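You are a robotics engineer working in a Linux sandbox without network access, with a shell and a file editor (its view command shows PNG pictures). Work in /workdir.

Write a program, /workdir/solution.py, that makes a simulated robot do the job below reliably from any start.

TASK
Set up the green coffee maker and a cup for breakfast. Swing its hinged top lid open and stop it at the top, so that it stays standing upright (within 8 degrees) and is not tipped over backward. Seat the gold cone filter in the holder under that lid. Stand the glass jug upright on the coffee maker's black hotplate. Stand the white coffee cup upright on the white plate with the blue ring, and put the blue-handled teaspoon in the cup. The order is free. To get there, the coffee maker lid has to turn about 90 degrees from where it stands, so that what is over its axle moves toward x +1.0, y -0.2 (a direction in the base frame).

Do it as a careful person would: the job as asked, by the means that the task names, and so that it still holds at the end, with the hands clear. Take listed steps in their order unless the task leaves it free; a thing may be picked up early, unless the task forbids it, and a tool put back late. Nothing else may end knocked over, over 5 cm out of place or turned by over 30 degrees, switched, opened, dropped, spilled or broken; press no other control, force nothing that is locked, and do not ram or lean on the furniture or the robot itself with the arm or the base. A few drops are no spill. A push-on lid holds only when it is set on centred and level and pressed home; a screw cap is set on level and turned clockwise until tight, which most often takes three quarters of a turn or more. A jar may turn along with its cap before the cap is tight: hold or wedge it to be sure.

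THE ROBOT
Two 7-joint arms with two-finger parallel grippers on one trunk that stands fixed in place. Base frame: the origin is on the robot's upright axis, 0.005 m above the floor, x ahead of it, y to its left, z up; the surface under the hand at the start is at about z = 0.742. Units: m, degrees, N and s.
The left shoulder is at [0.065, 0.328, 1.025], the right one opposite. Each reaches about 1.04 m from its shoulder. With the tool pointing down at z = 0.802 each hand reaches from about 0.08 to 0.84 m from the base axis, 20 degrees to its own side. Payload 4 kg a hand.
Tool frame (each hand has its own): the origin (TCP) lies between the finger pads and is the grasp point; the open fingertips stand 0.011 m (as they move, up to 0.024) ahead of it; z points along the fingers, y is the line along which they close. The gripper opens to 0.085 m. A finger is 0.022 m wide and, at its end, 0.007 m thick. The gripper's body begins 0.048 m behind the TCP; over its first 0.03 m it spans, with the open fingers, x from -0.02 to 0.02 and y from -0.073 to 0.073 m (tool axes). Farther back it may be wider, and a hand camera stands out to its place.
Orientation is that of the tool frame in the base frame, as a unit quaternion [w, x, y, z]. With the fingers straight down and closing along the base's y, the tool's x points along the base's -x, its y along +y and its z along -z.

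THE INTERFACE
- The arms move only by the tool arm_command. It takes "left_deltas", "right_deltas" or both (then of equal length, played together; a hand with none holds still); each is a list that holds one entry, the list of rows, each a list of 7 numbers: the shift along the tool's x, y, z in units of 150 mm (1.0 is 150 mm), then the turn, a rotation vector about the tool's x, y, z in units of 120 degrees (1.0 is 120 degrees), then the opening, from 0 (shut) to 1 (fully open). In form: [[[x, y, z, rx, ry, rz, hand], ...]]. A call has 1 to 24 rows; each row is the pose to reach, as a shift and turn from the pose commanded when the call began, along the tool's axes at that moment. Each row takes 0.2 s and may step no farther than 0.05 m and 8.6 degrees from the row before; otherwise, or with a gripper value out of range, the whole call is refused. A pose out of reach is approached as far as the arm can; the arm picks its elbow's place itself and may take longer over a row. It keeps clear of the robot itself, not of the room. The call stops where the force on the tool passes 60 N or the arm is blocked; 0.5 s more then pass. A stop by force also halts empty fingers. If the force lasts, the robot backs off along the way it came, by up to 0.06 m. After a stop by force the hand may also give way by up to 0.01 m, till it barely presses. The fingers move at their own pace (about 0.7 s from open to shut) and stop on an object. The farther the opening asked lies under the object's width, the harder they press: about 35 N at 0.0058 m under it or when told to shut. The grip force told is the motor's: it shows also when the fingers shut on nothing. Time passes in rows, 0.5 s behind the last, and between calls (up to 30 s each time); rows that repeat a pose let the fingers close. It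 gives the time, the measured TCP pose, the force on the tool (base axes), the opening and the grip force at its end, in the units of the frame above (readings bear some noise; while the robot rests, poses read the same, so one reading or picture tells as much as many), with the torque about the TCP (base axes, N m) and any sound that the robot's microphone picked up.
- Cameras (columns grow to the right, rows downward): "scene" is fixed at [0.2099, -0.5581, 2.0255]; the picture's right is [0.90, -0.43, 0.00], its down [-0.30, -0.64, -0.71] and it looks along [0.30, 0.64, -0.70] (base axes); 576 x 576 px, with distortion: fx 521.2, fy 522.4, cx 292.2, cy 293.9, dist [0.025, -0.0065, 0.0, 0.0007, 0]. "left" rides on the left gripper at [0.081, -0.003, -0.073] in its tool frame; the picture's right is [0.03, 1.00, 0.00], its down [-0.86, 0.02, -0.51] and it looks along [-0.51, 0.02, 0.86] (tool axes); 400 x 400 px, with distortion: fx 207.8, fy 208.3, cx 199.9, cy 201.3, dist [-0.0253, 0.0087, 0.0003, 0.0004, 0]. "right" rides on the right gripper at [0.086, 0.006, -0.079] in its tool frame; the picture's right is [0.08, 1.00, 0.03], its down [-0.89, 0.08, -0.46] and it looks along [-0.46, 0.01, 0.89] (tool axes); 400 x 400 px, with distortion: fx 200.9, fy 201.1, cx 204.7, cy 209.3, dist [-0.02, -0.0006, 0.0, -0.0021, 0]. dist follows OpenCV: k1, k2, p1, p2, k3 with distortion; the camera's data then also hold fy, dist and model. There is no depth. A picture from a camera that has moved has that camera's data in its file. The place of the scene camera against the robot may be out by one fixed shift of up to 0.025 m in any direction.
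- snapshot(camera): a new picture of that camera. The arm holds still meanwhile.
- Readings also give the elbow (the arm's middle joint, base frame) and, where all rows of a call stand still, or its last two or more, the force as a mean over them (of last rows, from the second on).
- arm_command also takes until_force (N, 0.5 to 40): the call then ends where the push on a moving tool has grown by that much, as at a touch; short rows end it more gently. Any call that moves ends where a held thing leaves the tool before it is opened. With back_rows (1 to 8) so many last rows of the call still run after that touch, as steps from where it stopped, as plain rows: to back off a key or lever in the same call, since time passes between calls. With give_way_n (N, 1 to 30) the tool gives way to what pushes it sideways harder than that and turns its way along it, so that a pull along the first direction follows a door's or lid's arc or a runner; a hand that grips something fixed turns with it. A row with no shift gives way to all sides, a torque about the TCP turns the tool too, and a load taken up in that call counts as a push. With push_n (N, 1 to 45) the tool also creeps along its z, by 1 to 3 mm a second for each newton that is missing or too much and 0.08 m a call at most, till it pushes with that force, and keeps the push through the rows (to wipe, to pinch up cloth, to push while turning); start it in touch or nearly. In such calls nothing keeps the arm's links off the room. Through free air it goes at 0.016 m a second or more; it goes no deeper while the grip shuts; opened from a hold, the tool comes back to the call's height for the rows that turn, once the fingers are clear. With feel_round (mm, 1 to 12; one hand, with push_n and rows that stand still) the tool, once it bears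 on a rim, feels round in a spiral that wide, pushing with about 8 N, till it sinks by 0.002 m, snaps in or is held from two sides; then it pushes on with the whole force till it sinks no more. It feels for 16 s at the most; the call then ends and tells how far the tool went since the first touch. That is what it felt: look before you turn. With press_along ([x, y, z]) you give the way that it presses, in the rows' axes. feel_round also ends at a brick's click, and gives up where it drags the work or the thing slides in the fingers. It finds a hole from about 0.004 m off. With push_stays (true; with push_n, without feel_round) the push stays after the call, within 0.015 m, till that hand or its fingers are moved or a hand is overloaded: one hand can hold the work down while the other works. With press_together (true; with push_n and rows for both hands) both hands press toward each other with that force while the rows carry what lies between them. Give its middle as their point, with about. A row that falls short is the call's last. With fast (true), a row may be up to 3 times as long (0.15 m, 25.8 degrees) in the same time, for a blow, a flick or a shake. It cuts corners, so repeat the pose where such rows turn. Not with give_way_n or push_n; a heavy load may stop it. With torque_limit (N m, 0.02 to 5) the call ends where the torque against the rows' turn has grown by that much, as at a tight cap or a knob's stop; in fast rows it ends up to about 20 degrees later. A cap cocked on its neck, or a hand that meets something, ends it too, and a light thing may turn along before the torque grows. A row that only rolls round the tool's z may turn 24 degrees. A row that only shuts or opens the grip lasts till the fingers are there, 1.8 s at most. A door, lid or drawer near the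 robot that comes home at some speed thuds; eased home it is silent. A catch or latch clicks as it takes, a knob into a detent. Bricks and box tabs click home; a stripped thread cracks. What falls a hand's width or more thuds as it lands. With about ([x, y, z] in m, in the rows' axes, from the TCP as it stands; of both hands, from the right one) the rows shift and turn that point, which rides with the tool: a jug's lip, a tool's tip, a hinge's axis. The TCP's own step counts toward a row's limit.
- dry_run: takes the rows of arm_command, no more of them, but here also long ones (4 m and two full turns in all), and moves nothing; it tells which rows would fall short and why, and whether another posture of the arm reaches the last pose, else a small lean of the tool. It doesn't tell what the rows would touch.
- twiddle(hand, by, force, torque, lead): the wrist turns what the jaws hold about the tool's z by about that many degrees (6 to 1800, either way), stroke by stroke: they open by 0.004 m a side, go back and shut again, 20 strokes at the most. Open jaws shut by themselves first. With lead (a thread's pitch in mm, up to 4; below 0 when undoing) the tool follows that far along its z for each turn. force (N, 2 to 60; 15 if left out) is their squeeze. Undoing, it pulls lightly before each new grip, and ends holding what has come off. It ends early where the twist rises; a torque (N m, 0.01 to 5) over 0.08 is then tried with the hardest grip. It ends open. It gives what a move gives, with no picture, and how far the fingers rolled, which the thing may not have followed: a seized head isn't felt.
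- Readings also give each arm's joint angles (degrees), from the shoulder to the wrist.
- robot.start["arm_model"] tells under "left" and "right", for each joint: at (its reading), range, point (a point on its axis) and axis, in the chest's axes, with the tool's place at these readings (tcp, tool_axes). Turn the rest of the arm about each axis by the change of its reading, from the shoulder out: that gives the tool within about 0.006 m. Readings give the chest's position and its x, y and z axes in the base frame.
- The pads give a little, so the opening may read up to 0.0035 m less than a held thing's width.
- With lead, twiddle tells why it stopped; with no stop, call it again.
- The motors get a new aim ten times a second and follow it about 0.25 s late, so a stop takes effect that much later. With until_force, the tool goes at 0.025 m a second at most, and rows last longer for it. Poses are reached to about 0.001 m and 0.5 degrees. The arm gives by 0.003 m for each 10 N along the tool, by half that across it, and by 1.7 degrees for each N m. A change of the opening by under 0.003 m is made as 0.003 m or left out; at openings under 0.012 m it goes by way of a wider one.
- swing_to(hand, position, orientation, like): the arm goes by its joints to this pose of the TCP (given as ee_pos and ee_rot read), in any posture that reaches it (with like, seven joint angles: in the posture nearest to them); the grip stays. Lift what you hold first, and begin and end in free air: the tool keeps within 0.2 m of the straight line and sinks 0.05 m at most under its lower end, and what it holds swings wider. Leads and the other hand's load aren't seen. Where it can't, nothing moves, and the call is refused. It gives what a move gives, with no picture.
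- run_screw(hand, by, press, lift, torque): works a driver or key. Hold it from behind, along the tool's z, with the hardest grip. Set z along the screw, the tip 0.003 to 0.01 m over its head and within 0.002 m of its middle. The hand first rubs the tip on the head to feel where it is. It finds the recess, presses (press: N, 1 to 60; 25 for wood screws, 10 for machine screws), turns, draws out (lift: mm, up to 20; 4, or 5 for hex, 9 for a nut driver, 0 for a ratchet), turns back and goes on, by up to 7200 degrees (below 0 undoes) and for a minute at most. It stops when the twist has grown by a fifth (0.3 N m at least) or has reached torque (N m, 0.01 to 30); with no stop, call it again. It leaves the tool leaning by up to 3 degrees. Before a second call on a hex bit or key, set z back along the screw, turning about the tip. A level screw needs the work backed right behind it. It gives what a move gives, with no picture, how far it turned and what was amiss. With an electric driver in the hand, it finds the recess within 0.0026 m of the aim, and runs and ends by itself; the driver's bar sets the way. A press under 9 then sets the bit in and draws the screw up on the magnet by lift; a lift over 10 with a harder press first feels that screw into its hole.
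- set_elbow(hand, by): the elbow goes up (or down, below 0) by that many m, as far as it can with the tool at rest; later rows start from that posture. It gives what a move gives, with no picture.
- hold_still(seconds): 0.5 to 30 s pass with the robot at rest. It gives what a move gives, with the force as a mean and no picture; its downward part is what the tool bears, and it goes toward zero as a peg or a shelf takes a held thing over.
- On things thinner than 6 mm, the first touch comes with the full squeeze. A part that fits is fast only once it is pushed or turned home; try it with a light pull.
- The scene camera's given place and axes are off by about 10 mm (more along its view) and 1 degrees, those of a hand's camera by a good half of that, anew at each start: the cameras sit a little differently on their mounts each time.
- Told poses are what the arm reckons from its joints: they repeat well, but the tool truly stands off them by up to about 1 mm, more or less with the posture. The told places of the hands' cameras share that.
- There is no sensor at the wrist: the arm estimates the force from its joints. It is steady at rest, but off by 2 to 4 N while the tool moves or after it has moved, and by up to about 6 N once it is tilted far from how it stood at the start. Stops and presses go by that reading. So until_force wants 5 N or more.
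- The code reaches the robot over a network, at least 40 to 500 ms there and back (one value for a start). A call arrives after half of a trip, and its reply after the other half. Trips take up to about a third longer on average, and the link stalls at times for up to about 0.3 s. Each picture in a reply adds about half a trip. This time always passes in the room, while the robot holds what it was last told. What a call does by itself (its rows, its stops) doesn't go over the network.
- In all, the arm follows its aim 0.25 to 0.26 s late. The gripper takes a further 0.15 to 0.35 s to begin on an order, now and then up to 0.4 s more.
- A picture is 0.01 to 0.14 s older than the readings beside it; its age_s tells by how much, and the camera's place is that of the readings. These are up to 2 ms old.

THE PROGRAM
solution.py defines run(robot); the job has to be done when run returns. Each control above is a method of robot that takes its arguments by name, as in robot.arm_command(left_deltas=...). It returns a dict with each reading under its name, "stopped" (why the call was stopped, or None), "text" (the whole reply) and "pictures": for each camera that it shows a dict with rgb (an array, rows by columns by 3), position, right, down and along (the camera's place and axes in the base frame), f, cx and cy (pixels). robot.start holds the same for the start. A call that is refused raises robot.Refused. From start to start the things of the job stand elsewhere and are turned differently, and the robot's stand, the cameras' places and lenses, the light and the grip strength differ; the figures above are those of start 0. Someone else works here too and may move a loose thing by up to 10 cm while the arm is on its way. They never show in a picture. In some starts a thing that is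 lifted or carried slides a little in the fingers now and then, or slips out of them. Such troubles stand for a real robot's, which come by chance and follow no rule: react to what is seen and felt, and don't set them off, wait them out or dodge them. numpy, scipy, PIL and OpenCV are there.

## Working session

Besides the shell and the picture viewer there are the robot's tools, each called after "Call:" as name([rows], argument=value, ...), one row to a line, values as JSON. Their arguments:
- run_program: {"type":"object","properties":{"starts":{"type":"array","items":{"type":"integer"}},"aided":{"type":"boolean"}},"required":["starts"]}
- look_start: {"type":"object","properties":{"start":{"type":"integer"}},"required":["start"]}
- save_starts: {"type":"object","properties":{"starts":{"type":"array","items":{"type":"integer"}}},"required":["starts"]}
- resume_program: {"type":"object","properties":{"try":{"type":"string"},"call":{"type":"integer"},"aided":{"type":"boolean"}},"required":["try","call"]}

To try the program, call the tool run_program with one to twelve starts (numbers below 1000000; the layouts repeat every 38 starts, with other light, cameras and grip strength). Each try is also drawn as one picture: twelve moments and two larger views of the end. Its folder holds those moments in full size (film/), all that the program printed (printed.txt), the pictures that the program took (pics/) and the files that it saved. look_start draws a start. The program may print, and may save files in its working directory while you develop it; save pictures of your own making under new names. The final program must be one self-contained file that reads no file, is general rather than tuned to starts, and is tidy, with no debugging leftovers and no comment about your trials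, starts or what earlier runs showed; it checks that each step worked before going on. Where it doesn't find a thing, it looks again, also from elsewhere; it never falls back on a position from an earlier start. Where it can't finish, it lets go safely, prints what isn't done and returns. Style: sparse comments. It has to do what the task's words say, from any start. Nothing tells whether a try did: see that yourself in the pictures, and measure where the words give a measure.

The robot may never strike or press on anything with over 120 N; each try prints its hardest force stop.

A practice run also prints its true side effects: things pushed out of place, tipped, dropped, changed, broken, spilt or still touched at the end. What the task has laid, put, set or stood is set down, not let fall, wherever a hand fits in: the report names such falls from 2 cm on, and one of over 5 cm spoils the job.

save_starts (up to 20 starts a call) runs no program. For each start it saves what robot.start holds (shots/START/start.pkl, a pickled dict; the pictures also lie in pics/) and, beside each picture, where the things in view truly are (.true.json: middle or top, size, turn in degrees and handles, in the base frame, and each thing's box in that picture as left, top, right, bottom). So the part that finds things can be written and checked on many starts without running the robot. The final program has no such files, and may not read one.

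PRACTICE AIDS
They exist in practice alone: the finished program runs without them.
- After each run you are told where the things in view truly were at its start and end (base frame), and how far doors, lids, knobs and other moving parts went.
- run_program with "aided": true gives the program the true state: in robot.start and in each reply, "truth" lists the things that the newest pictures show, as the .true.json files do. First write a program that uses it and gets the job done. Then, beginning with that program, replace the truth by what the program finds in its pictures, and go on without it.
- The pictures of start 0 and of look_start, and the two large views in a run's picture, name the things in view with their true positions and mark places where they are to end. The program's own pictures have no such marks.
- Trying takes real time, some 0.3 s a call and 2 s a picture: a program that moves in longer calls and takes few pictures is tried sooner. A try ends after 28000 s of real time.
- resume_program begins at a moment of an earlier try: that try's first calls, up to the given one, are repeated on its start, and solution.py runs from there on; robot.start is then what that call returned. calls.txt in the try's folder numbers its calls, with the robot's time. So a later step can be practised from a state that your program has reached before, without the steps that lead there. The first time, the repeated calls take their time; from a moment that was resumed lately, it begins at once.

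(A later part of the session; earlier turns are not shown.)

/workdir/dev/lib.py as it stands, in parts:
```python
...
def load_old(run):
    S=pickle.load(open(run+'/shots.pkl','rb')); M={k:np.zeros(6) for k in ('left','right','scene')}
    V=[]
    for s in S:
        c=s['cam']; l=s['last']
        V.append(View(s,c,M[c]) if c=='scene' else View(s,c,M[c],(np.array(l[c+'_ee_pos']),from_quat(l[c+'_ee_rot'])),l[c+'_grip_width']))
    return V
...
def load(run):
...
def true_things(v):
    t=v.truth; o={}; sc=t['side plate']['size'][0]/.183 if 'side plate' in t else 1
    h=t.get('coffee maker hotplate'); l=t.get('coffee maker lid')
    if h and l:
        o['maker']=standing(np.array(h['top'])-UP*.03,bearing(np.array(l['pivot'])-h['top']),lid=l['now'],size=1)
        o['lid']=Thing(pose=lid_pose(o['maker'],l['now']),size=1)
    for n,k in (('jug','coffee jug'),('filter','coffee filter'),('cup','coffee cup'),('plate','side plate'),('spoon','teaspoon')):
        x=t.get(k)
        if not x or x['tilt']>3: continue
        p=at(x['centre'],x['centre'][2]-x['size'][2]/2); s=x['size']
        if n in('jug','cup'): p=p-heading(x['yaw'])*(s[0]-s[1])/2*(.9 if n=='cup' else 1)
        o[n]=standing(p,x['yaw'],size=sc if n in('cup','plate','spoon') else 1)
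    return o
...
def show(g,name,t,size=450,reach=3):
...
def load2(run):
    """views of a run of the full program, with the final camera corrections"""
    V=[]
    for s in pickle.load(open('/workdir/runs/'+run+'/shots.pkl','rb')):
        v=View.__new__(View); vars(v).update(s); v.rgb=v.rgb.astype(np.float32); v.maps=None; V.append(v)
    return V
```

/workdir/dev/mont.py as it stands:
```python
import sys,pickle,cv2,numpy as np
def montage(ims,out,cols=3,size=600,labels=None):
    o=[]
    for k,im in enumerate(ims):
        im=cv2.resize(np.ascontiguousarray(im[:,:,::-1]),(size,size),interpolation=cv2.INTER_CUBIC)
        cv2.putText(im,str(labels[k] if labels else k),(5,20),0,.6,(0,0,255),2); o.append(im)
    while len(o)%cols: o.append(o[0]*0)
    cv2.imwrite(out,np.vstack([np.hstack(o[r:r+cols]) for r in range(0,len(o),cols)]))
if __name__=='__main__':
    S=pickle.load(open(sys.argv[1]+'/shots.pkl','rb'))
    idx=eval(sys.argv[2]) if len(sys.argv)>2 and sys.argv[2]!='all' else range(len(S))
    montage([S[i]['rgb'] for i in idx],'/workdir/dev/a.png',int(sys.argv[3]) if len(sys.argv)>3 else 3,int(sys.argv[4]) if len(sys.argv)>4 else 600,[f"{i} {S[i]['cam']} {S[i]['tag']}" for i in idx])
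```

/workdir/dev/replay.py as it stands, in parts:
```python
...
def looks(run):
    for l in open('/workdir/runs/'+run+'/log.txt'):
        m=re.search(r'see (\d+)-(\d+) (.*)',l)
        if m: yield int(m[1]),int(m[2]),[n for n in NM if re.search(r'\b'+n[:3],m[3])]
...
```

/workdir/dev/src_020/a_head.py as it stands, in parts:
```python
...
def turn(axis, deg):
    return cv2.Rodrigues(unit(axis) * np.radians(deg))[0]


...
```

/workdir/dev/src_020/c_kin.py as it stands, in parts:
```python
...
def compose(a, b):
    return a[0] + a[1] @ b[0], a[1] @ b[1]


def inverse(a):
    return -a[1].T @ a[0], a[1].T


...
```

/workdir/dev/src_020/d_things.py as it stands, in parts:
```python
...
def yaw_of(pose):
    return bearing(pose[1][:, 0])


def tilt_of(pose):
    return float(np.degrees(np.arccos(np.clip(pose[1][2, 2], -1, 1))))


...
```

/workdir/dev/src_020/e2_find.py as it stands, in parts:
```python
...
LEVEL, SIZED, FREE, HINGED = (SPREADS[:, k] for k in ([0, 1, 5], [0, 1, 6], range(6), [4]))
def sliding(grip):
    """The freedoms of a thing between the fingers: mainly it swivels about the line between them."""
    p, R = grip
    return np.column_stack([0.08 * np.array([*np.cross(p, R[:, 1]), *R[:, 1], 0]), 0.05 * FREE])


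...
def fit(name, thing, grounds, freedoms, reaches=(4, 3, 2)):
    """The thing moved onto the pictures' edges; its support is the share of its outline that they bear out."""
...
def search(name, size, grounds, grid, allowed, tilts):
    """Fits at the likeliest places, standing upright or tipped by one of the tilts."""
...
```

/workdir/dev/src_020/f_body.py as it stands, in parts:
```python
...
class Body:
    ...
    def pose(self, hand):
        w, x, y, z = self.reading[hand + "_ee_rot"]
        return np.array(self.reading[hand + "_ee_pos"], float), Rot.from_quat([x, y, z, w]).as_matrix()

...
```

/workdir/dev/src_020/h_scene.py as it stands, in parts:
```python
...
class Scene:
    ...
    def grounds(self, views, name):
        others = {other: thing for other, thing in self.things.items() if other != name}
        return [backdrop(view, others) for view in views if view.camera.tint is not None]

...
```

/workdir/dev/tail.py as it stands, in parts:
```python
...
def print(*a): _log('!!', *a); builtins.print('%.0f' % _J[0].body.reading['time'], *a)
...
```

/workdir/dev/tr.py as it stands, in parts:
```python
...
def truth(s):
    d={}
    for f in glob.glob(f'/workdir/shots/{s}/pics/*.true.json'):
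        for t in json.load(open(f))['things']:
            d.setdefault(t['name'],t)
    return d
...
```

```bash
cd /workdir; grep -n -E "filter|held" runs/020_start102/log.txt | cut -c1-200 | head -30; awk '/plan filter/{f=1} /plan cup/{f=0} f' runs/020_start102/log.txt | cut -c1-200 | tail -40; cat dev/src/d_things.py
```

```text
19:  79.3 held jug sup 0.79 mm 0.1 deg 0.1 e 2 > 2
37: 147.9 plan filter ('left', np.float64(0.4), [29.0, 24.0, -4.0, 92.0, -47.0, 43.0, 79.0]) 0.2s
39: 158.9    TRUE coffee filter [0.54, -0.15, 0.947] 100.0 0 0.893
40: 158.9    TRUE coffee filter [0.557, -0.144, 0.947] 100.0 0 0.893
42: 158.9 !! filter: the filter has been moved
46: 166.5 plan filter ('right', np.float64(2.2), [5.0, 36.0, 23.0, 73.0, -52.0, 96.0, 123.0]) 0.5s
57: 194.2    TRUE coffee filter [0.641, 0.08, 1.265] 60.0 16 1.195
59: 194.2 held filter sup 0.69 mm 17.9 deg 9.2 e 9 > 6
65: 213.5    TRUE coffee filter [0.651, 0.103, 1.14] 54.0 3 1.081
81: 244.2 held cup sup 0.54 mm 3.1 deg 4.2 e 4 > 2
104: 293.5 held spoon sup 0.62 mm 1.9 deg 3.0 e 3 > 2
 147.9 plan filter ('left', np.float64(0.4), [29.0, 24.0, -4.0, 92.0, -47.0, 43.0, 79.0]) 0.2s
 151.7  grip l 0.04 0.0403 
 158.9    TRUE coffee filter [0.54, -0.15, 0.947] 100.0 0 0.893
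 158.9    TRUE coffee filter [0.557, -0.144, 0.947] 100.0 0 0.893
 158.9 see 29-31 mak 0.58 e2 pla 0.85 e1 jug 0.54 e3 fil 0.45 e3 t2 cup 0.74 e3 spo 0.88 e2 1.8s
 158.9 !! filter: the filter has been moved
 163.3  move l [0.4702, -0.0754, 1.0987] off 0.9 F [2.3, 1.2, -0.1] w 0.0403   
 166.5 lid 89.8 sup 0.68 true 89.4 0.3s
 166.5 see 32-34 mak 0.59 e2 lid 0.68 e t90 pla 0.90 e1 jug 0.61 e3 fil 0.71 e2 t1 cup 0.75 e3 spo 0.82 e3 0.8s
 166.5 plan filter ('right', np.float64(2.2), [5.0, 36.0, 23.0, 73.0, -52.0, 96.0, 123.0]) 0.5s
 170.9  grip r 0.04 0.0399 
 175.8 see 35-37 mak 0.56 e2 pla 0.73 e1 jug 0.59 e2 fil 0.83 e2 t1 cup 0.78 e3 spo 0.68 e2 0.5s
 179.6  move r [0.5596, -0.1672, 1.0233] off 1.2 F [-0.4, -1.1, 0.9] w 0.0399 7  
 179.6 see 38-40 mak 0.58 e2 pla 0.75 e1 jug 0.57 e2 fil 0.81 e2 t2 cup 0.71 e3 spo 0.61 e3 0.5s
 183.0  move r [0.5582, -0.1493, 1.0057] off 0.2 F [0.8, -2.3, -0.7] w 0.0399 7  
 183.0 see 41-43 mak 0.59 e2 pla 0.70 e1 jug 0.57 e2 fil 0.80 e2 t2 cup 0.72 e3 spo 0.64 e3 0.5s
 186.6  grip r 0 0.0059 
 188.8  move r [0.5569, -0.1508, 1.1367] off 1.1 F [-0.3, -3.3, -1.0] w 0.0059   
 191.7  move r [0.5734, -0.0908, 1.3266] off 0.8 F [-1.0, -2.4, -2.0] w 0.0059   
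 194.2  move r [0.633, 0.0647, 1.3272] off 1.1 F [-1.9, -1.8, 0.8] w 0.0059   
 194.2    TRUE coffee filter [0.641, 0.08, 1.265] 60.0 16 1.195
 194.2 see 44-46 mak 0.55 e2 pla 0.87 e1 jug 0.58 e3 cup 0.77 e3 spo 0.83 e3 0.4s
 194.2 held filter sup 0.69 mm 17.9 deg 9.2 e 9 > 6
 197.0  move r [0.6464, 0.0873, 1.3344] off 0.9 F [-0.8, -1.2, 0.1] w 0.0059   
 201.6  move r [0.6469, 0.0887, 1.244] off 0.7 F [0.7, -2.5, 0.9] w 0.0059 8  
 205.4  move r [0.646, 0.0875, 1.2069] off 7.7 F [-1.6, -2.0, 0.6] w 0.0059 6  the force on the tool changed by as muc 
 207.3  grip r 0.04 0.0399 
 209.0  move r [0.6209, 0.0433, 1.2458] off 1.2 F [0.7, -0.1, -0.5] w 0.0399   
 213.5    TRUE coffee filter [0.651, 0.103, 1.14] 54.0 3 1.081
 213.5 lid 89.8 sup 0.67 true 89.4 0.3s
 213.5 see 47-49 mak 0.61 e2 lid 0.67 e t90 pla 0.89 e1 jug 0.61 e3 fil 0.73 e4 cup 0.76 e3 spo 0.83 e3 0.8s


# ---------------------------------------------------------------- shapes of the things
# Each thing's frame has its origin under its middle (the maker's: under the hotplate) and z up.
# x points to the maker's back, to a handle, along the filter's bar, or to the spoon's bowl.
# Cup, plate and spoon are a set: their measures are multiplied by its size.

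HOTPLATE_HEIGHT, HOLDER_SEAT, HOLDER_TOP = 0.03, 0.192, 0.305
HINGE = np.array([0.181, 0.0, 0.312])
JUG_GRIP = np.array([0.079, 0.0, 0.127])
FILTER_BAR = 0.104
CUP_RADIUS, CUP_HEIGHT = 0.0335, 0.057
PLATE_FLOOR, PLATE_HEIGHT = 0.0095, 0.0215
SPOON_LENGTH = 0.138
RIMS = {"jug": (0.048, 0.134, 0), "filter": (0.057, 0.086, 12), "cup": (0.031, CUP_HEIGHT, 3)}  # radius, height, flare


def yaw_of(pose):
    return bearing(pose[1][:, 0])


def tilt_of(pose):
    return float(np.degrees(np.arccos(np.clip(pose[1][2, 2], -1, 1))))


def in_maker(maker, u, v, z):
    return maker.pose[0] + maker.pose[1] @ [u, v, z]


def lid_pose(maker, angle):
    return compose(maker.pose, (HINGE, turn([0, 1, 0], angle)))


def spoon_pose(cup, ahead, height, azimuth, slope):
    """The spoon sloping down toward the azimuth, its tip so far ahead of and above the cup's foot."""
    axes = turn(UP, azimuth) @ turn([0, 1, 0], slope)
    return cup.pose[0] + cup.size * (heading(azimuth) * ahead + UP * height - axes @ [SPOON_LENGTH / 2, 0, 0.004]), axes


def solids_of(name, thing):
    pose, size = thing.pose, thing.size
    if name == "maker":
        return {"base": box(pose, (-0.09, -0.08, 0), (0.185, 0.08, HOTPLATE_HEIGHT)),
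                "column": box(pose, (0.066, -0.078, 0), (0.185, 0.078, HOLDER_TOP)),
                "holder": cone(pose, 0.189, 0.265, 0.061, 0.074),
                "rim": ring(pose, 0.294, 0.071, 0.012),
                "wall": box(pose, (0.27, -2, -1), (1, 2, 2)),
                "hood": box(pose, (-0.24, 0.23, 0.68), (1, 1, 2)),
                "shelf": box(pose, (0.02, -2, 0.57), (1, -0.4, 2)),
                "tap": box(pose, (0.05, -0.85, 0), (1, -0.52, 0.17))}
    if name == "lid":
        return {"back": box(pose, (-0.2, -0.083, -0.007), (0.005, 0.083, 0.011)),
                "front": cone(compose(pose, (HINGE * [-1, 0, 0], np.eye(3))), -0.007, 0.011, 0.088, 0.088),
                "tab": box(pose, (-0.279, -0.027, -0.005), (-0.25, 0.027, 0.005))}
    if name == "jug":
        return {"wall": cone(pose, 0, 0.137, 0.066, 0.051), "handle": box(pose, (0.05, -0.011, 0.04), (0.112, 0.011, 0.14))}
    if name == "filter":
        return {"wall": joined(cone(pose, 0, 0.065, 0.028, 0.054), ring(pose, 0.079, 0.054, 0.01)),
                "handle": box(pose, (-0.06, -0.004, 0.08), (0.06, 0.004, 0.108))}
    if name == "cup":
        r = CUP_RADIUS * size
        return {"wall": cone(pose, 0, CUP_HEIGHT * size, r, r),
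                "handle": box(pose, (r, -0.004, 0.3 * r), (1.95 * r, 0.004, 1.6 * r))}
    if name == "plate":
        return {"floor": cone(pose, 0, PLATE_FLOOR * size, 0.08 * size, 0.08 * size),
                "slope": ring(pose, 0.008 * size, 0.072 * size, 0.008),
                "rim": ring(pose, 0.014 * size, 0.085 * size, 0.0075)}
    if name == "spoon":
        half = SPOON_LENGTH * size / 2
        return {"handle": box(pose, (-half, -0.014, 0), (half, 0.014, 0.009))}
    return {"body": cone(pose, 0, 0.215, 0.052, 0.052) if name == "roll" else cone(pose, 0, 0.192, 0.037, 0.037)}


def balls_of(name, thing):
    """Balls that cover a carried thing, in its frame."""
    rings, extra = {
        "jug": ([(0.05, 0.012, 0.012), (0.042, 0.045, 0.02), (0.036, 0.085, 0.02), (0.04, 0.125, 0.012)],
                [(0.099, 0, 0.05, 0.013), (0.095, 0, 0.11, 0.015)]),
        "filter": ([(0.02, 0.008, 0.008), (0.028, 0.042, 0.016), (0.054, 0.082, 0.009)], []),
        "cup": ([(0.013, 0.01, 0.01), (0.023, 0.03, 0.012), (0.023, 0.047, 0.012)], [(0.05, 0, 0.033, 0.016)]),
        "spoon": ([], [(x, 0, 0.004, 0.01) for x in np.linspace(-0.062, 0.058, 7)]),
    }[name]
    around = [(*(heading(a)[:2] * r), z, ball) for r, z, ball in rings for a in range(0, 360, 30)]
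    return thing.size * np.array(around + extra)
```

```bash
cd /workdir; cat dev/src/g_plans.py; sed -n 110,300p dev/src/f_body.py
```

```text
# ---------------------------------------------------------------- grips and routes
# A grip is the tool's pose in the thing's frame. A route lists the thing's poses on the way and in landing.

def pinch(cost, point, axes, width, opening, depth, part="handle"):
    """The grip whose fingertips, shut to that width, end so deep past the point."""
    return Thing(cost=cost, pose=backed((point, axes), fingertip(width) - depth), width=width, opening=opening, part=part)


def jug_grips(_jug):
    return [pinch(abs(lean - 68) / 15, JUG_GRIP, tool_frame(180, lean), 0.022, 0.05, 0.018) for lean in (68, 60, 76)]


def jug_routes(things):
    """Low over the worktop where it is free, up to the hotplate, then in under the holder with the handle outward."""
    maker, (p, R) = things["maker"], things["jug"].pose
    low, high = 0.012, HOTPLATE_HEIGHT + 0.011
    routes = []
    for handle, side in itertools.product(range(105, 256, 15), (135, 155, 180)):
        end = maker.pose[1] @ turn(UP, handle)

        def out(distance, z):
            return in_maker(maker, *heading(side)[:2] * distance, z), end

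        cost = abs(handle - 150) / 60 + abs(side - 150) / 60 + angle_between(R, end) / 2
        ways = [(p + UP * low, R), out(0.2, low), out(0.2, high)], [(at(p, maker.pose[0][2] + high), R)]
        landing = [out(0.145, high), out(0, high), out(0, HOTPLATE_HEIGHT)]
        routes += [Thing(cost=cost + k, way=way, landing=landing, onto=["maker"]) for k, way in enumerate(ways)]
    return routes


def filter_grips(_filter):
    return [pinch(abs(lean - 52) / 15, UP * FILTER_BAR, tool_frame(azimuth, lean), 0.0065, 0.04, 0.015)
            for azimuth in (0, 180) for lean in (52, 60, 44, 66)]


def filter_routes(things):
    """Up beside the maker, over the holder and down into it."""
    maker, (p, R) = things["maker"], things["filter"].pose
    over = in_maker(maker, 0, 0, HOLDER_TOP + 0.022)
    beside = over + min(0.165, apart(p, over)) * heading(bearing(p - over))
    routes = []
    for yaw, swing in itertools.product(range(0, 360, 15), (0, -15, 15)):
        end = turn(UP, yaw)
        high = end @ turn([0, 1, 0], swing)
        routes.append(Thing(cost=abs(swing) / 8 + angle_between(R, end) / 2, onto=["maker"],
                            way=[(p + UP * 0.13, R), (beside, high)],
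                            landing=[(over, high), (over - UP * 0.09, end), (in_maker(maker, 0, 0, HOLDER_SEAT), end)]))
    return routes


def rim_grips(name, thing):
    """Grips with one finger inside a vessel."""
    radius, height, flare = RIMS[name]
    grips = []
    for azimuth, lean, roll, side in itertools.product(range(0, 360, 20), (5, 25, 45, 60), (0, 180), (-1, 1)):
        axes = tool_frame(azimuth, lean, roll)
        outward = side * axes[:, 1]
        if lean < 1200 * radius + 10:
            point, axes = thing.size * (UP * height + radius * outward), turn(np.cross(UP, outward), flare) @ axes
            grips.append(pinch(5 + abs(lean - 15) / 20, point, axes, 0.0055, 0.028, 0.015, "wall"))
    return grips


def waist_grips(cup, leans):
    """Grips round the cup, the first lean being the best."""
    r = CUP_RADIUS * cup.size
    return [pinch(abs(lean - leans[0]) / 30 + roll / 180, UP * 1.2 * r, tool_frame(azimuth, lean, roll),
                  2 * r, FULL_OPEN, 0.012, "wall")
            for azimuth, lean, roll in itertools.product(range(0, 360, 15), leans, (0, 180))]


def cup_grips(cup):
    return waist_grips(cup, (25, 8, 40, 55)) + rim_grips("cup", cup)


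def cup_routes(things):
    maker, plate, (p, R) = things["maker"], things["plate"], things["cup"].pose
    goal = plate.pose[0] + UP * PLATE_FLOOR * plate.size
    z = plate.pose[0][2] + PLATE_HEIGHT * plate.size + 0.016
    routes = []
    for angle, detour in itertools.product(range(-120, 121, 30), (0, 0.05, 0.1)):
        middle = (p + goal) / 2
        middle = middle + detour * heading(bearing(middle - maker.pose[0]))
        end = turn(UP, yaw_of((p, R)) + angle)
        routes.append(Thing(cost=abs(angle) / 120 + detour * 5, onto=["plate"],
                            way=[(at(p, z), R), (at(middle, z), turn(UP, angle / 2) @ R)],
                            landing=[(at(goal, z), end), (goal, end)]))
    return routes


def spoon_grips(spoon):
    grips = []
    for along, lean, roll in itertools.product((-0.28, -0.2, -0.36), (20, 10, 30, 0, -12, 42, -24), (0, 180)):
        cost, height = abs(along + 0.26) * 8 + abs(lean - 18) / 15, 0.011 * np.sin(np.radians(abs(lean))) + 0.001
        tip = np.array([along * SPOON_LENGTH * spoon.size + 0.007 * np.sign(lean), 0, height])
        grips.append(pinch(cost, tip, tool_frame(0, lean, roll), 0.0115 * spoon.size, 0.026, 0))
    return grips


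def pressing_grips(spoon):
    """The lower edge of the shut fingertips set on the spoon's handle."""
    grips = []
    for along, azimuth, lean in itertools.product((-0.22, -0.1, -0.35), range(0, 360, 20), (45, 30, 60)):
        axes, edge = tool_frame(azimuth, lean), spoon.size * np.array([along * SPOON_LENGTH, 0, 0.006])
        grips.append(pinch(abs(along + 0.22) * 8 + abs(lean - 45) / 15, edge + 0.011 * axes[:, 0], axes, 0, 0, 0))
    return grips


def spoon_routes(things):
    """Bowl first and steeply down into the cup, then over till the handle is near the rim."""
    cup, (p, R) = things["cup"], things["spoon"].pose
    routes = []
    for azimuth, detour in itertools.product(range(0, 360, 15), (0, 0.07)):
        middle = at((p + cup.pose[0]) / 2, cup.pose[0][2] + CUP_HEIGHT * cup.size + 0.045)
        middle = middle + detour * heading(bearing(middle - things["maker"].pose[0]))
        angle = wrap(azimuth - yaw_of((p, R)))
        landing = [spoon_pose(cup, ahead, height, azimuth, slope)
                   for ahead, height, slope in ((0, CUP_HEIGHT + 0.018, 65), (0.007, 0.023, 65), (0.01, 0.009, 55))]
        routes.append(Thing(cost=abs(angle) / 120 + detour * 5, landing=landing, onto=["cup", "plate"],
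                            way=[(p + UP * 0.03, R), (middle, turn(UP, angle / 2) @ R @ turn([0, 1, 0], 20))]))
    return routes


def turning_grips(name, thing):
    """Grips with which the wrist can turn a thing round or stand it up."""
    if name == "jug":
        return [pinch(abs(lean - 15) / 60, JUG_GRIP + [-0.004, 0, 0.002], tool_frame(180, lean, roll), 0.022, 0.05, 0.014)
                for lean in (0, 15, 30, 45) for roll in (0, 180)]
    if name == "filter":
        return [pinch(abs(lean) / 60 + abs(side) / 15, UP * FILTER_BAR,
                      turn([1, 0, 0], side) @ tool_frame(180, lean, roll), 0.0065, 0.03, 0.014)
                for lean, side, roll in itertools.product(range(-60, 61, 20), (0, -15, 15), (0, 180))]
    return waist_grips(thing, (25, 8, 40, 55, 70, 90)) if name == "cup" else spoon_grips(thing)


def is_tipped(name, thing):
    return name != "spoon" and tilt_of(thing.pose) > 20


def middle_of(thing):
    return thing.pose[0] + 0.04 * thing.pose[1][:, 2]


def aligned(R, axis):
    """The axes brought by the shortest turn to have their z along the given axis."""
    return turn(np.cross(R[:, 2], axis) + [1e-9, 0, 0], np.degrees(np.arccos(np.clip(R[:, 2] @ axis, -1, 1)))) @ R


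def righted_yaw(pose):
    return bearing(aligned(pose[1], UP)[:, 0])


def standing_goals(name, thing, places):
    own = righted_yaw(thing.pose)
    return [(place, turn(UP, yaw))
            for yaws in (HANDY_YAWS[name], (own, own + 60, own - 60)) for place in places for yaw in yaws]


def lying_goals(thing, places):
    """Still on its side, but with its mouth toward the robot."""
    (p, R), middle = thing.pose, middle_of(thing)
    turns = [turn(UP, azimuth - bearing(R[:, 2])) for azimuth in (-120, -160, 160, 120)]
    return [(at(place, middle[2]) + change @ (p - middle), change @ R) for place in places for change in turns]


def turning_routes(thing, goal):
    (p, R), (place, end) = thing.pose, goal
    lift = UP * (0.012 + tilt_of(thing.pose) / 4000)
    short = wrap(righted_yaw(goal) - righted_yaw(thing.pose))
    routes = []
    for angle in (short, short - np.copysign(360, short)):
        if abs(angle) < 230:
            way = [(p + (place - p) * t + lift, turn(UP, angle * (t - 1)) @ end) for t in (1 / 3, 2 / 3)]
            routes.append(Thing(cost=abs(angle) / 180, onto=[], way=[(p + lift, R), *way],
                                landing=[shifted(goal, UP * 0.012), goal]))
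    return routes


HANDY_YAWS = {"jug": (115, 145), "filter": (120, 60), "cup": (0, 120), "spoon": (20, 90)}
WAYS = {"jug": (jug_grips, jug_routes), "filter": (filter_grips, filter_routes),
        "cup": (cup_grips, cup_routes), "spoon": (spoon_grips, spoon_routes)}


def lid_push(maker, angles, azimuth, leans):
    """Poses of the shut fingers with the upper edge of their tips under the lid's tab."""
    poses = []
    for angle in angles:
        R = maker.pose[1] @ tool_frame(azimuth, np.interp(angle, [0, 90], leans))
        touch = compose(lid_pose(maker, angle), (np.array([-0.269, 0, -0.004]), np.eye(3)))[0]
        poses.append((touch - R @ [0.011, 0.006 * np.clip(azimuth / 5, -1, 1), fingertip(0)], R))
    return poses
    def passes(self, hand, q, poses, solids, margin):
        """Whether the arm can go straight through the poses; plans are made with a margin of 1."""
        arm = self.body.arms[hand]
        postures = arm.follow(q, poses, 1 + 8 * margin)
        if postures is None:
            return False
        balls = np.vstack([link_balls(arm.forward(q)[1]) for q in postures[::-2]])
        return min(clearance(balls, solids), (balls[:, 2] - balls[:, 3]).min() - self.scene.level) > 0.012 * margin - 0.004

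    def entry(self, hand, poses, solids):
        """A posture at the first pose from which the arm can follow the others."""
        for q in self.body.arms[hand].postures(poses[0], self.body.joints(hand)):
            if self.passes(hand, q, poses[1:], solids, 1):
                return q
        return None

    def swing_room(self, hand, a, b, solids):
        """Least room on a swing, where less is asked for close to its ends."""
        arm, width = self.body.arms[hand], self.body.width(hand)
        count = int(np.abs(b - a).max() / 0.05) + 2
        states = [arm.forward(a + (b - a) * t) for t in np.linspace(0, 1, count)]
        tips = np.array([state[0][0] for state in states])
        wanted = np.minimum(0.02, 0.2 * np.minimum(*(np.linalg.norm(tips - tips[k], axis=1) for k in (0, -1))))
        balls = np.array([np.vstack([placed(hand_balls(width), pose), link_balls(joints)]) for pose, joints, _ in states])
        balls[..., 3] += wanted[:, None]
        balls = balls.reshape(-1, 4)
        own = self.hand_room(hand, [state[0] for state in states], width, [])
        return min(own, clearance(balls, solids), (balls[:, 2] - balls[:, 3]).min() - self.scene.level)

    def way(self, hand, goal):
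        """Postures to swing through to the goal, found by growing random paths from both ends."""
        arm, start, solids = self.body.arms[hand], self.body.joints(hand), self.solids(hand)
        least = min(0.0, *(self.swing_room(hand, q, q, solids) - 0.001 for q in (start, goal)))

        def is_free(a, b):
            return self.swing_room(hand, a, b, solids) >= (least if any(q is start or q is goal for q in (a, b)) else 0)

        def shortened(path):
            k = next((k for k in range(len(path) - 1, 1, -1) if is_free(path[0], path[k])), 1)
            return [path[k], *shortened(path[k:])] if len(path) > 1 else []

        if is_free(start, goal):
            return [goal]
        paths, others = [[start]], [[goal]]
        for spread in np.linspace(0.15, 0.6, 1500):
            paths, others = others, paths
            path = paths[self.random.integers(len(paths))]
            q = path[-1] + (others[0][0] - path[-1]) * self.random.uniform(0, 0.6) + self.random.normal(0, spread, 7)
            is_good = arm.slack(q) > 5 and arm.has_elbow_up(q) and self.swing_room(hand, q, q, solids) > 0.025
            if is_good and is_free(path[-1], q):
                paths.append([*path, q])
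                other = min(others, key=lambda other: np.linalg.norm(other[-1] - q))
                if is_free(q, other[-1]):
                    return shortened([*path, q, *other[::-1]][::1 if path[0] is start else -1])
        raise Failed(f"no free way for the {hand} arm")

    def travel(self, hand, goal):
        for _ in range(3):
            if np.abs(self.body.joints(hand) - goal).max() < 0.02:
                return
            if all(self.body.swing(hand, q) for q in self.way(hand, goal)):
                return
        raise Failed(f"the {hand} arm does not get through")

    def go(self, hand, pose):
        """Takes the hand to the pose if there is room for it; tells whether there was."""
        solids = self.solids(hand)
        if self.hand_room(hand, [pose], self.body.width(hand), solids) < 0.012:
            return False
        q = self.entry(hand, [pose], solids)
        if q is not None:
            self.travel(hand, q)
        return q is not None

    def load_passes(self, hand, name, route, margin):
        """Whether the carried thing keeps off everything but what it starts from and lands on."""
        start, load = self.things[name].pose, balls_of(name, self.things[name])
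        for poses, skip in (([start, *route.way, route.landing[0]], [name]), (route.landing, [name, *route.onto])):
            balls = np.vstack([placed(load, pose) for pose in between(poses[0], poses[1:], 0.02, 12)])
            for solid in self.solids(hand, skip):
                if clearance(balls, [solid]) < min(0, clearance(placed(load, start), [solid]) - 0.006) + 0.004 * margin:
                    return False
        return True

    def takes(self, name, grips):
        """The grips that each hand has room for: cost, hand, grip, tool pose and room."""
        for hand in HANDS:
            beside = {part: self.solids(hand, [(name, part)]) for part in ("handle", "wall")}
            for grip in grips:
                take = compose(self.things[name].pose, grip.pose)
                reach = [backed(take, gap) for gap in (HOVER, HOVER / 2, 0)]
                if all(map(self.body.arms[hand].may_reach, reach)):
                    room = self.hand_room(hand, reach, grip.opening, beside[grip.part])
                    if room > 0.002:
                        yield grip.cost + 300 * max(0.0, 0.014 - room) + self.whim(name), hand, grip, take, room

    def carry(self, name, grips, routes):
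        """The cheapest hand, grip and route with which the thing can be taken and landed, or None."""
        options = [(cost + route.cost, k, *how)
                   for cost, *how in self.takes(name, grips) for k, route in enumerate(routes)]
        is_open = functools.cache(lambda hand, k: self.load_passes(hand, name, routes[k], 1))
        solids, tried = {hand: self.solids(hand, [name]) for hand in HANDS}, collections.Counter()
        for _, k, hand, grip, take, room in sorted(options, key=lambda option: option[0]):
            poses = [backed(take, HOVER), take, *tool_poses(routes[k], grip.pose)]
            if tried[hand, id(grip)] > 12 or not all(map(self.body.arms[hand].may_reach, poses)) or not is_open(hand, k):
                continue
            path = between(poses[2], poses[3:], 0.025, 10)
            if self.hand_room(hand, path, grip.opening, solids[hand]) > min(0.008, room - 0.001):
                posture = self.entry(hand, poses, solids[hand])
                if posture is not None:
                    return Thing(name=name, hand=hand, posture=posture, route=routes[k],
                                 grip=grip.pose, part=grip.part, opening=grip.opening, width=grip.width)
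                tried[hand, id(grip)] += 1
        return None

    def to_place(self, name):
        thing, (grips, routes) = self.things[name], WAYS[name]
        return None if is_tipped(name, thing) else self.carry(name, grips(thing), routes(self.things))

    def to_feet(self, name):
        thing = self.things[name]
        goals = standing_goals(name, thing, [at(middle_of(thing), self.scene.level)])
        routes = [route for goal in goals for route in turning_routes(thing, goal)]
        return self.carry(name, turning_grips(name, thing), routes)

    def supposing(self, name, pose, planning):
        thing = self.things[name]
        self.things[name] = Thing(pose=pose, size=thing.size)
        plan = planning(name)
        self.things[name] = thing
        return plan

    def to_handier(self, name):
        """A plan to stand the thing up, turn it or shift it toward a place where something has safely stood."""
        thing = self.things[name]
        here = at(middle_of(thing), self.scene.level)
        places = [here] + [here + (spot - here) * far / max(apart(spot, here), far)
                           for far in (0.05, 0.12) for spot in self.scene.safe_spots]
        means = [(turning_grips(name, thing), standing_goals(name, thing, places), self.to_place)]
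        if name == "spoon":
            means.append((pressing_grips(thing), [shifted(thing.pose, place - here) for place in places], self.to_place))
        else:
            means.append((rim_grips(name, thing), standing_goals(name, thing, places), self.to_place))
        if is_tipped(name, thing):
            means.append((turning_grips(name, thing) + rim_grips(name, thing), lying_goals(thing, places), self.to_feet))
        first = None
        for grips, goals, sequel in means:
            for goal in goals:
                plan = differs(goal, thing.pose, 0.03, 15) and self.carry(name, grips, turning_routes(thing, goal))
                if plan and self.supposing(name, goal, sequel):
                    return plan
                first = first or plan
        return first

    def lift_lid(self):
        """The cheapest way to get the fingers under the lid's tab and raise it upright, or None."""
        angles = [self.scene.lid_angle - 2, *np.linspace(self.scene.lid_angle, 89, 19)]
        options = list(itertools.product(((90, 100), (82, 108)), (15, 25, 5), (("right", 1), ("left", -1))))
        for leans, azimuth, (hand, side) in sorted(options, key=lambda option: options.index(option) / 3 + self.whim("lid")):
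            arc = lid_push(self.things["maker"], angles, side * azimuth, leans)
            poses = [backed(arc[0], HOVER), *arc, backed(arc[-1], HOVER)]
            if self.hand_room(hand, poses, 0, self.solids(hand, ["lid", ("maker", "rim")])) > 0:
                posture = self.entry(hand, poses, self.solids(hand, ["lid"]))
                if posture is not None:
                    return Thing(name="lid", hand=hand, posture=posture, arc=arc, angle=angles[-1])
        return None

    def can_follow(self, plan, poses):
        return self.passes(plan.hand, self.body.joints(plan.hand), poses, self.solids(plan.hand, [plan.name]), 0)

    def onward(self, plan, routes):
        """The nearest landing that the thing in the hand can be taken to."""
        (p, R), solids = self.things[plan.name].pose, self.solids(plan.hand, [plan.name])

        def effort(route):
            return route.cost + 30 * np.linalg.norm(route.landing[0][0] - p) + 5 * angle_between(R, route.landing[0][1])

        for route in sorted(routes, key=effort):
            route.way = []
            poses = tool_poses(route, plan.grip)
            path = between(self.body.pose(plan.hand), poses, 0.025, 10)
            has_room = self.hand_room(plan.hand, path, plan.opening, solids) > 0
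            if has_room and self.load_passes(plan.hand, plan.name, route, 0) and self.can_follow(plan, poses):
                return route
        raise Failed("there is no way on from here")


def tool_poses(route, grip):
    poses = [compose(pose, grip) for pose in (*route.way, *route.landing)]
    return [*poses, backed(poses[-1], HOVER)]
```

```bash
cd /workdir/dev; export OMP_NUM_THREADS=1 OPENBLAS_NUM_THREADS=1; grep -h "held" ../runs/01[89]*/log.txt ../runs/020*/log.txt | awk '{print $3,$5,$7,$9,$11,$13}' | sort | awk '$3>4||$4>4||$6>3' | column -t; cat > t21.py <<'E'
from lib import *
V=load2('020_start102'); vs=V[44:47]; th=vs[-1].things; s=Scene(); s.things=th; s.level=vs[-1].level
g=s.grounds(vs,'filter'); f=th['filter']; tool=vs[-1].hands['right'][0]; T=vs[-1].truth
print(T['coffee filter'],T['coffee maker hotplate']['top'],V[49].truth['coffee filter'], th['maker'].pose[0])
ims=[]
for k in range(4):
    print(np.round(f.pose[0]+f.pose[1]@[0,0,.054],4),round(tilt_of(f.pose),1),round(yaw_of(f.pose),1),f.support)
    if k in(0,1,3): ims+=[show(x,'filter',f,400) for x in g]
    f=fit('filter',f,g,sliding(compose(inverse(f.pose),tool)),(8,6,4,3))
montage(ims,'a.png',3,400,['']*9)
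E
python t21.py
```

```text
{'name': 'coffee filter', 'centre': [0.641, 0.08, 1.266], 'size': [0.126, 0.12, 0.108], 'yaw': 60.0, 'tilt': 16, 'foot_top_z': [1.195, 1.336], 'handles': [[0.635, 0.067, 1.314]]} [0.651, 0.094, 0.923] {'name': 'coffee filter', 'centre': [0.651, 0.103, 1.14], 'size': [0.126, 0.12, 0.108], 'yaw': 54.0, 'tilt': 3, 'foot_top_z': [1.081, 1.199], 'handles': [[0.648, 0.103, 1.19]]} [0.64927227 0.09402202 0.8945954 ]
[0.643  0.0829 1.2738] 15.1 -120.0 0.8045268250598925
[0.6386 0.0757 1.2695] 5.9 -120.1 0.6909876833197949
[0.6385 0.0759 1.2693] 6.0 -120.1 0.6860976237577433
[0.6385 0.076  1.2692] 6.3 -120.1 0.6855478347100951bash: column: command not found
```

View /workdir/dev/a.png

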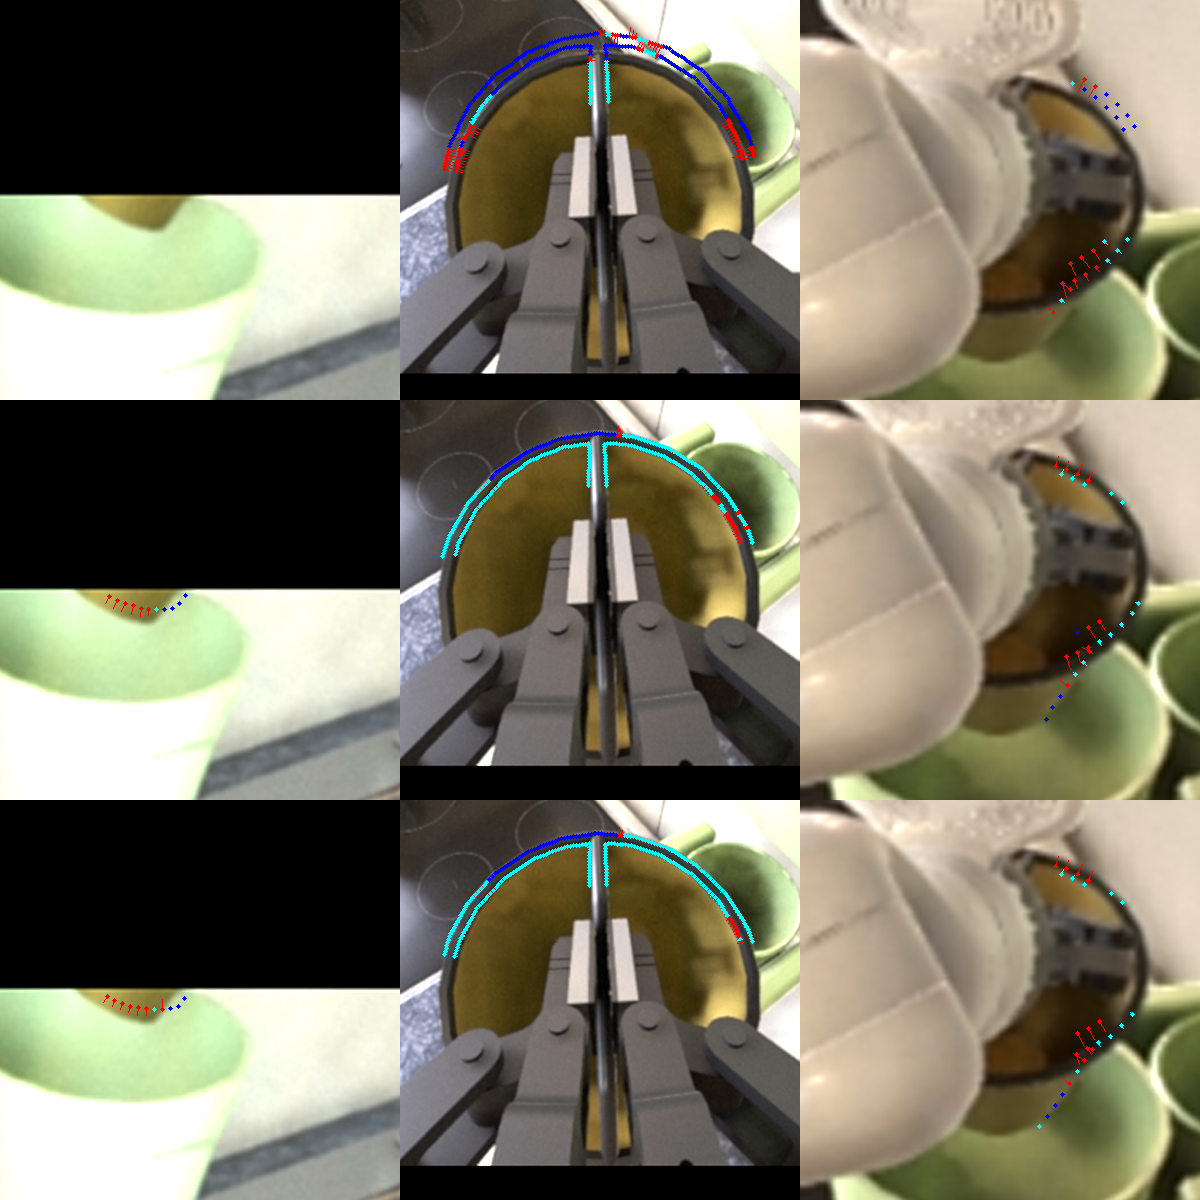

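```bash
cd /workdir/dev; export OMP_NUM_THREADS=1 OPENBLAS_NUM_THREADS=1; cat > t22.py <<'E'
# gather the in-hand looks
from lib import *
import re
C={'jug': (.0245, 0, .07), 'filter': (0, 0, .054), 'cup': (.0145, 0, .0285), 'spoon': (0, 0, .004)}
NM={'jug': 'coffee jug', 'filter': 'coffee filter', 'cup': 'coffee cup', 'spoon': 'teaspoon'}
out=[]
for f in sorted(glob.glob('/workdir/runs/0[12][0-9]_start*/log.txt')):
    run=f.split('/')[-2]
    if run<'014' or not os.path.exists(f.replace('log.txt','shots.pkl')): continue
    L=open(f).read().split('\n'); V=None; hand=None
    for i,l in enumerate(L):
        m=re.search(r' grip (\w) ',l)
        if m: hand={'l':'left','r':'right'}[m[1]]
        m=re.search(r'held (\w+) ',l); k=re.search(r'see (\d+)-(\d+)',L[i-1])
        if m and k and int(k[2])-int(k[1])==2:
            try: V=V or load2(run)
            except Exception as e: break
            vs=V[int(k[1]):int(k[2])+1]; name=m[1]; T=vs[-1].truth.get(NM[name])
            if not T: continue
            t=vs[-1].things[name]; d=np.array(T['centre'])-(t.pose[0]+t.size*t.pose[1]@C[name])
            dt=T['tilt']-tilt_of(t.pose)
            big=np.linalg.norm(d)>.0045 or abs(dt)>3
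            if big: print(run,name,np.round(d*1e3),'tilt',round(tilt_of(t.pose)),T['tilt'],l[l.index('sup'):],flush=True)
            if run!='020_start108' and (big or len(out)%1==0):
                for v in vs: v.rgb=v.rgb.astype(np.uint8)
                out.append((run,name,hand,vs,big))
pickle.dump(out,open('held.pkl','wb')); print(len(out))
E
python t22.py
```

```text
014_start24 jug [-2.  5. -5.] tilt 0 4 sup 0.92 mm 14.1 deg 5.7 e 8 > 1
014_start66 jug [-7.  3. -2.] tilt 0 4 sup 0.56 mm 1.5 deg 1.5 e 9 > 7
015_start15 filter [ -3.  -9. -11.] tilt 0 10 sup 0.22 mm 2.0 deg 1.4 e 15 > 14
015_start15 filter [-3. -7. -9.] tilt 1 9 sup 0.21 mm 4.0 deg 2.9 e 12 > 12
015_start15 filter [-3. -7. -9.] tilt 0 9 sup 0.18 mm 3.6 deg 2.6 e 12 > 12
015_start19 cup [ 1.  3. -1.] tilt 0 4 sup 0.37 mm 7.8 deg 6.2 e 3 > 4
015_start23 jug [-6. -1. -3.] tilt 0 5 sup 0.50 mm 4.1 deg 2.5 e 6 > 5
015_start23 cup [27. -7. -7.] tilt 0 8 sup 0.64 mm 2.2 deg 3.7 e 29 > 29
015_start26 filter [-10.   9. -14.] tilt 1 14 sup 0.31 mm 4.3 deg 2.3 e 19 > 18
015_start26 cup [ 2. -4.  7.] tilt 0 0 sup 0.33 mm 2.5 deg 3.2 e 8 > 8
016_start31 filter [-23.  -9.  -8.] tilt 73 77 sup 0.10 mm 1.3 deg 4.0 e 26 > 28
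016_start31 filter [-3. -7. -4.] tilt 71 71 sup 0.29 mm 2.1 deg 6.3 e 9 > 7
016_start34 filter [-4. -2.  1.] tilt 0 2 sup 0.74 mm 0.7 deg 0.9 e 5 > 5
016_start34 cup [3. 1. 3.] tilt 0 7 sup 0.43 mm 8.7 deg 10.5 e 4 > 2
016_start34 spoon [ 8. -4.  5.] tilt 65 115 sup 0.55 mm 0.4 deg 0.5 e 10 > 9
016_start36 filter [-3.  8. -1.] tilt 71 75 sup 0.20 mm 1.4 deg 3.7 e 9 > 7
016_start36 filter [-4. -5. -4.] tilt 70 71 sup 0.53 mm 2.0 deg 6.3 e 8 > 6
016_start36 filter [-10. -11.   6.] tilt 72 72 sup 0.16 mm 1.2 deg 2.6 e 16 > 15
016_start37 cup [-5.  2. -3.] tilt 0 3 sup 0.32 mm 1.1 deg 1.4 e 6 > 7
016_start37 spoon [-1.  1.  1.] tilt 65 114 sup 0.55 mm 3.1 deg 3.4 e 2 > 2
017_start53 jug [-3. -2. -6.] tilt 0 5 sup 0.50 mm 6.4 deg 2.9 e 7 > 6
017_start53 filter [ 4.  4. -6.] tilt 0 7 sup 0.36 mm 16.4 deg 8.9 e 8 > 10
017_start53 filter [ 1. -2.  1.] tilt 0 6 sup 0.76 mm 3.3 deg 2.3 e 3 > 2
017_start53 spoon [ 2. -2.  1.] tilt 65 114 sup 0.63 mm 1.7 deg 1.9 e 3 > 4
017_start69 jug [ 11.  -6. -15.] tilt 0 7 sup 0.49 mm 30.7 deg 15.3 e 20 > 14
017_start69 jug [ -5.  -4. -12.] tilt 0 11 sup 0.53 mm 3.0 deg 0.9 e 14 > 13
017_start69 jug [21. 41.  0.] tilt 0 42 sup 0.12 mm 1.8 deg 1.4 e 46 > 46
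017_start69 jug [-62. 102.  -3.] tilt 0 42 sup 0.10 mm 10.9 deg 3.9 e 120 > 115
017_start69 jug [15. 43. -3.] tilt 0 41 sup 0.16 mm 10.1 deg 4.4 e 45 > 44
017_start69 jug [-52.  80.  -4.] tilt 0 41 sup 0.08 mm 15.2 deg 5.7 e 96 > 102
017_start69 jug [14. 44. -3.] tilt 0 41 sup 0.16 mm 8.7 deg 3.9 e 46 > 45
017_start74 cup [-0. -1. -5.] tilt 0 5 sup 0.58 mm 1.1 deg 2.5 e 5 > 4
018_start80 spoon [ 6. -1. -0.] tilt 65 68 sup 0.13 mm 2.1 deg 1.4 e 6 > 7
018_start85 jug [-2.  3. -4.] tilt 0 4 sup 0.61 mm 8.9 deg 2.9 e 6 > 1
018_start86 jug [-7. -2. -4.] tilt 0 5 sup 0.47 mm 9.4 deg 4.5 e 8 > 8
018_start86 filter [0. 1. 6.] tilt 0 6 sup 0.65 mm 9.2 deg 4.7 e 6 > 7
018_start87 jug [-3.  4. -5.] tilt 0 5 sup 0.95 mm 13.4 deg 5.2 e 7 > 0
019_start85 spoon [ 2.  0. -0.] tilt 65 69 sup 0.67 mm 3.1 deg 3.8 e 2 > 1
019_start94 filter [-1. -0. 10.] tilt 0 6 sup 0.41 mm 7.3 deg 3.8 e 10 > 11
019_start94 spoon [-1.  0.  3.] tilt 65 69 sup 0.34 mm 1.9 deg 2.2 e 3 > 2
019_start95 jug [-6. -2. -5.] tilt 0 4 sup 0.49 mm 3.2 deg 2.3 e 8 > 6
020_start100 filter [ 0. -0.  7.] tilt 0 6 sup 0.61 mm 8.2 deg 4.2 e 7 > 8
020_start101 filter [ 1.  1. -5.] tilt 0 2 sup 0.75 mm 5.8 deg 2.8 e 6 > 7
020_start101 spoon [ 2. -0. -4.] tilt 65 68 sup 0.35 mm 2.5 deg 3.1 e 5 > 4
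020_start102 filter [-2. -3. -8.] tilt 15 16 sup 0.69 mm 17.9 deg 9.2 e 9 > 6
020_start106 spoon [-1.  1. -1.] tilt 65 115 sup 0.41 mm 4.9 deg 5.9 e 2 > 5
020_start107 jug [-6. -2. -3.] tilt 0 4 sup 0.52 mm 1.8 deg 1.6 e 7 > 5
020_start99 filter [-2. -4.  6.] tilt 15 20 sup 0.41 mm 1.2 deg 0.7 e 8 > 8
290
```

```bash
cd /workdir/dev; export OMP_NUM_THREADS=1 OPENBLAS_NUM_THREADS=1; cat > t23.py <<'E'
from lib import *
import sys
C={'jug': (.0245, 0, .07), 'filter': (0, 0, .054), 'cup': (.0145, 0, .0285), 'spoon': (0, 0, .004)}
NM={'jug': 'coffee jug', 'filter': 'coffee filter', 'cup': 'coffee cup', 'spoon': 'teaspoon'}
def fr(grip,sw,tr):
    p,R=grip
    return np.column_stack([sw*np.array([*np.cross(p,R[:,1]),*R[:,1],0]),tr*np.array([*R[:,0],0,0,0,0]),tr*np.array([*R[:,2],0,0,0,0]),0.05*FREE])
def moved(t,grip,a,x,z):
    return Thing(pose=compose(compose(compose(t.pose,grip),(np.array([x,0,z]),turn([0,1,0],a))),inverse(grip)),size=t.size)
def multi(name,t,g,grip,starts,F,bonus=.03):
    fits=[fit(name,moved(t,grip,*s),g,F,(8,6,4,3)) for s in starts]
    return max(fits,key=lambda f:f.support+bonus*(f is fits[0]))
M={'none':lambda n,t,g,gr:Thing(pose=t.pose,size=t.size,support=1),
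 'old':lambda n,t,g,gr:fit(n,t,g,sliding(gr),(8,6,4,3)),
 'tr1':lambda n,t,g,gr:fit(n,t,g,fr(gr,.08,.001),(8,6,4,3)),
 'tr3':lambda n,t,g,gr:fit(n,t,g,fr(gr,.05,.003),(8,6,4,3)),
 'tr3w':lambda n,t,g,gr:fit(n,t,g,fr(gr,.03,.003),(12,10,8,6,4,3)),
 'm':lambda n,t,g,gr:multi(n,t,g,gr,[(0,0,0),(5,0,0),(-5,0,0),(0,.006,0),(0,-.006,0),(0,0,.006),(0,0,-.006)],fr(gr,.02,.0015)),
}
if __name__=='__main__':
  res=[]
  for i,(run,name,hand,vs,big) in enumerate(pickle.load(open('held.pkl','rb'))):
    if i%2!=int(sys.argv[1]) or (not big and i%6>1): continue
    for v in vs: v.rgb=v.rgb.astype(np.float32); v.maps=None
    th=vs[-1].things; s=Scene(); s.things=th; s.level=vs[-1].level; g=s.grounds(vs,name); t=th[name]; T=vs[-1].truth[NM[name]]
    grip=compose(inverse(t.pose),vs[-1].hands[hand][0]); row=[]
    if np.linalg.norm(np.array(T['centre'])-(t.pose[0]+t.size*t.pose[1]@C[name]))>.025: continue
    for k,m in M.items():
        f=m(name,t,g,grip); tt=T['tilt'] if T['tilt']<100 else 180-T['tilt']
        row.append((1e3*np.linalg.norm(np.array(T['centre'])-(f.pose[0]+f.size*f.pose[1]@C[name])),tilt_of(f.pose)-tt,f.support))
    res.append((run,name,big,row))
  pickle.dump(res,open('r%s.pkl'%sys.argv[1],'wb'))
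E
cat > t23b.py <<'E'
import pickle,numpy as np
R=sorted(pickle.load(open('r0.pkl','rb'))+pickle.load(open('r1.pkl','rb')),key=lambda r:(r[1],r[0]))
for run,name,big,row in R:
    if big: print(run[:3],run[9:].ljust(3),name[:3],' | '.join('%4.1f %+3.0f %.2f'%r for r in row))
for n in('jug','filter','cup','spoon'):
  for b in(True,False):
    a=np.abs(np.array([r[3] for r in R if r[1]==n and r[2]==b])); print(n[:3],b*1,'%2d'%len(a),' | '.join('%.1f/%4.1f %.1f/%4.1f'%(x[:,0].mean(),x[:,0].max(),x[:,1].mean(),x[:,1].max()) for x in a.transpose(1,0,2)))
E
time (python t23.py 0 & python t23.py 1; wait); python t23b.py
```

```text
real	1m54.440s
user	1m1.581s
sys	0m33.430s
Traceback (most recent call last):
  File "/workdir/dev/t23b.py", line 2, in <module>
    R=sorted(pickle.load(open('r0.pkl','rb'))+pickle.load(open('r1.pkl','rb')),key=lambda r:(r[1],r[0]))
             ~~~~~~~~~~~~~~~~~~~~~~~~~~~~~~~~^~~~~~~~~~~~~~~~~~~~~~~~~~~~~~~~~
TypeError: unsupported operand type(s) for +: 'dict' and 'list'
```

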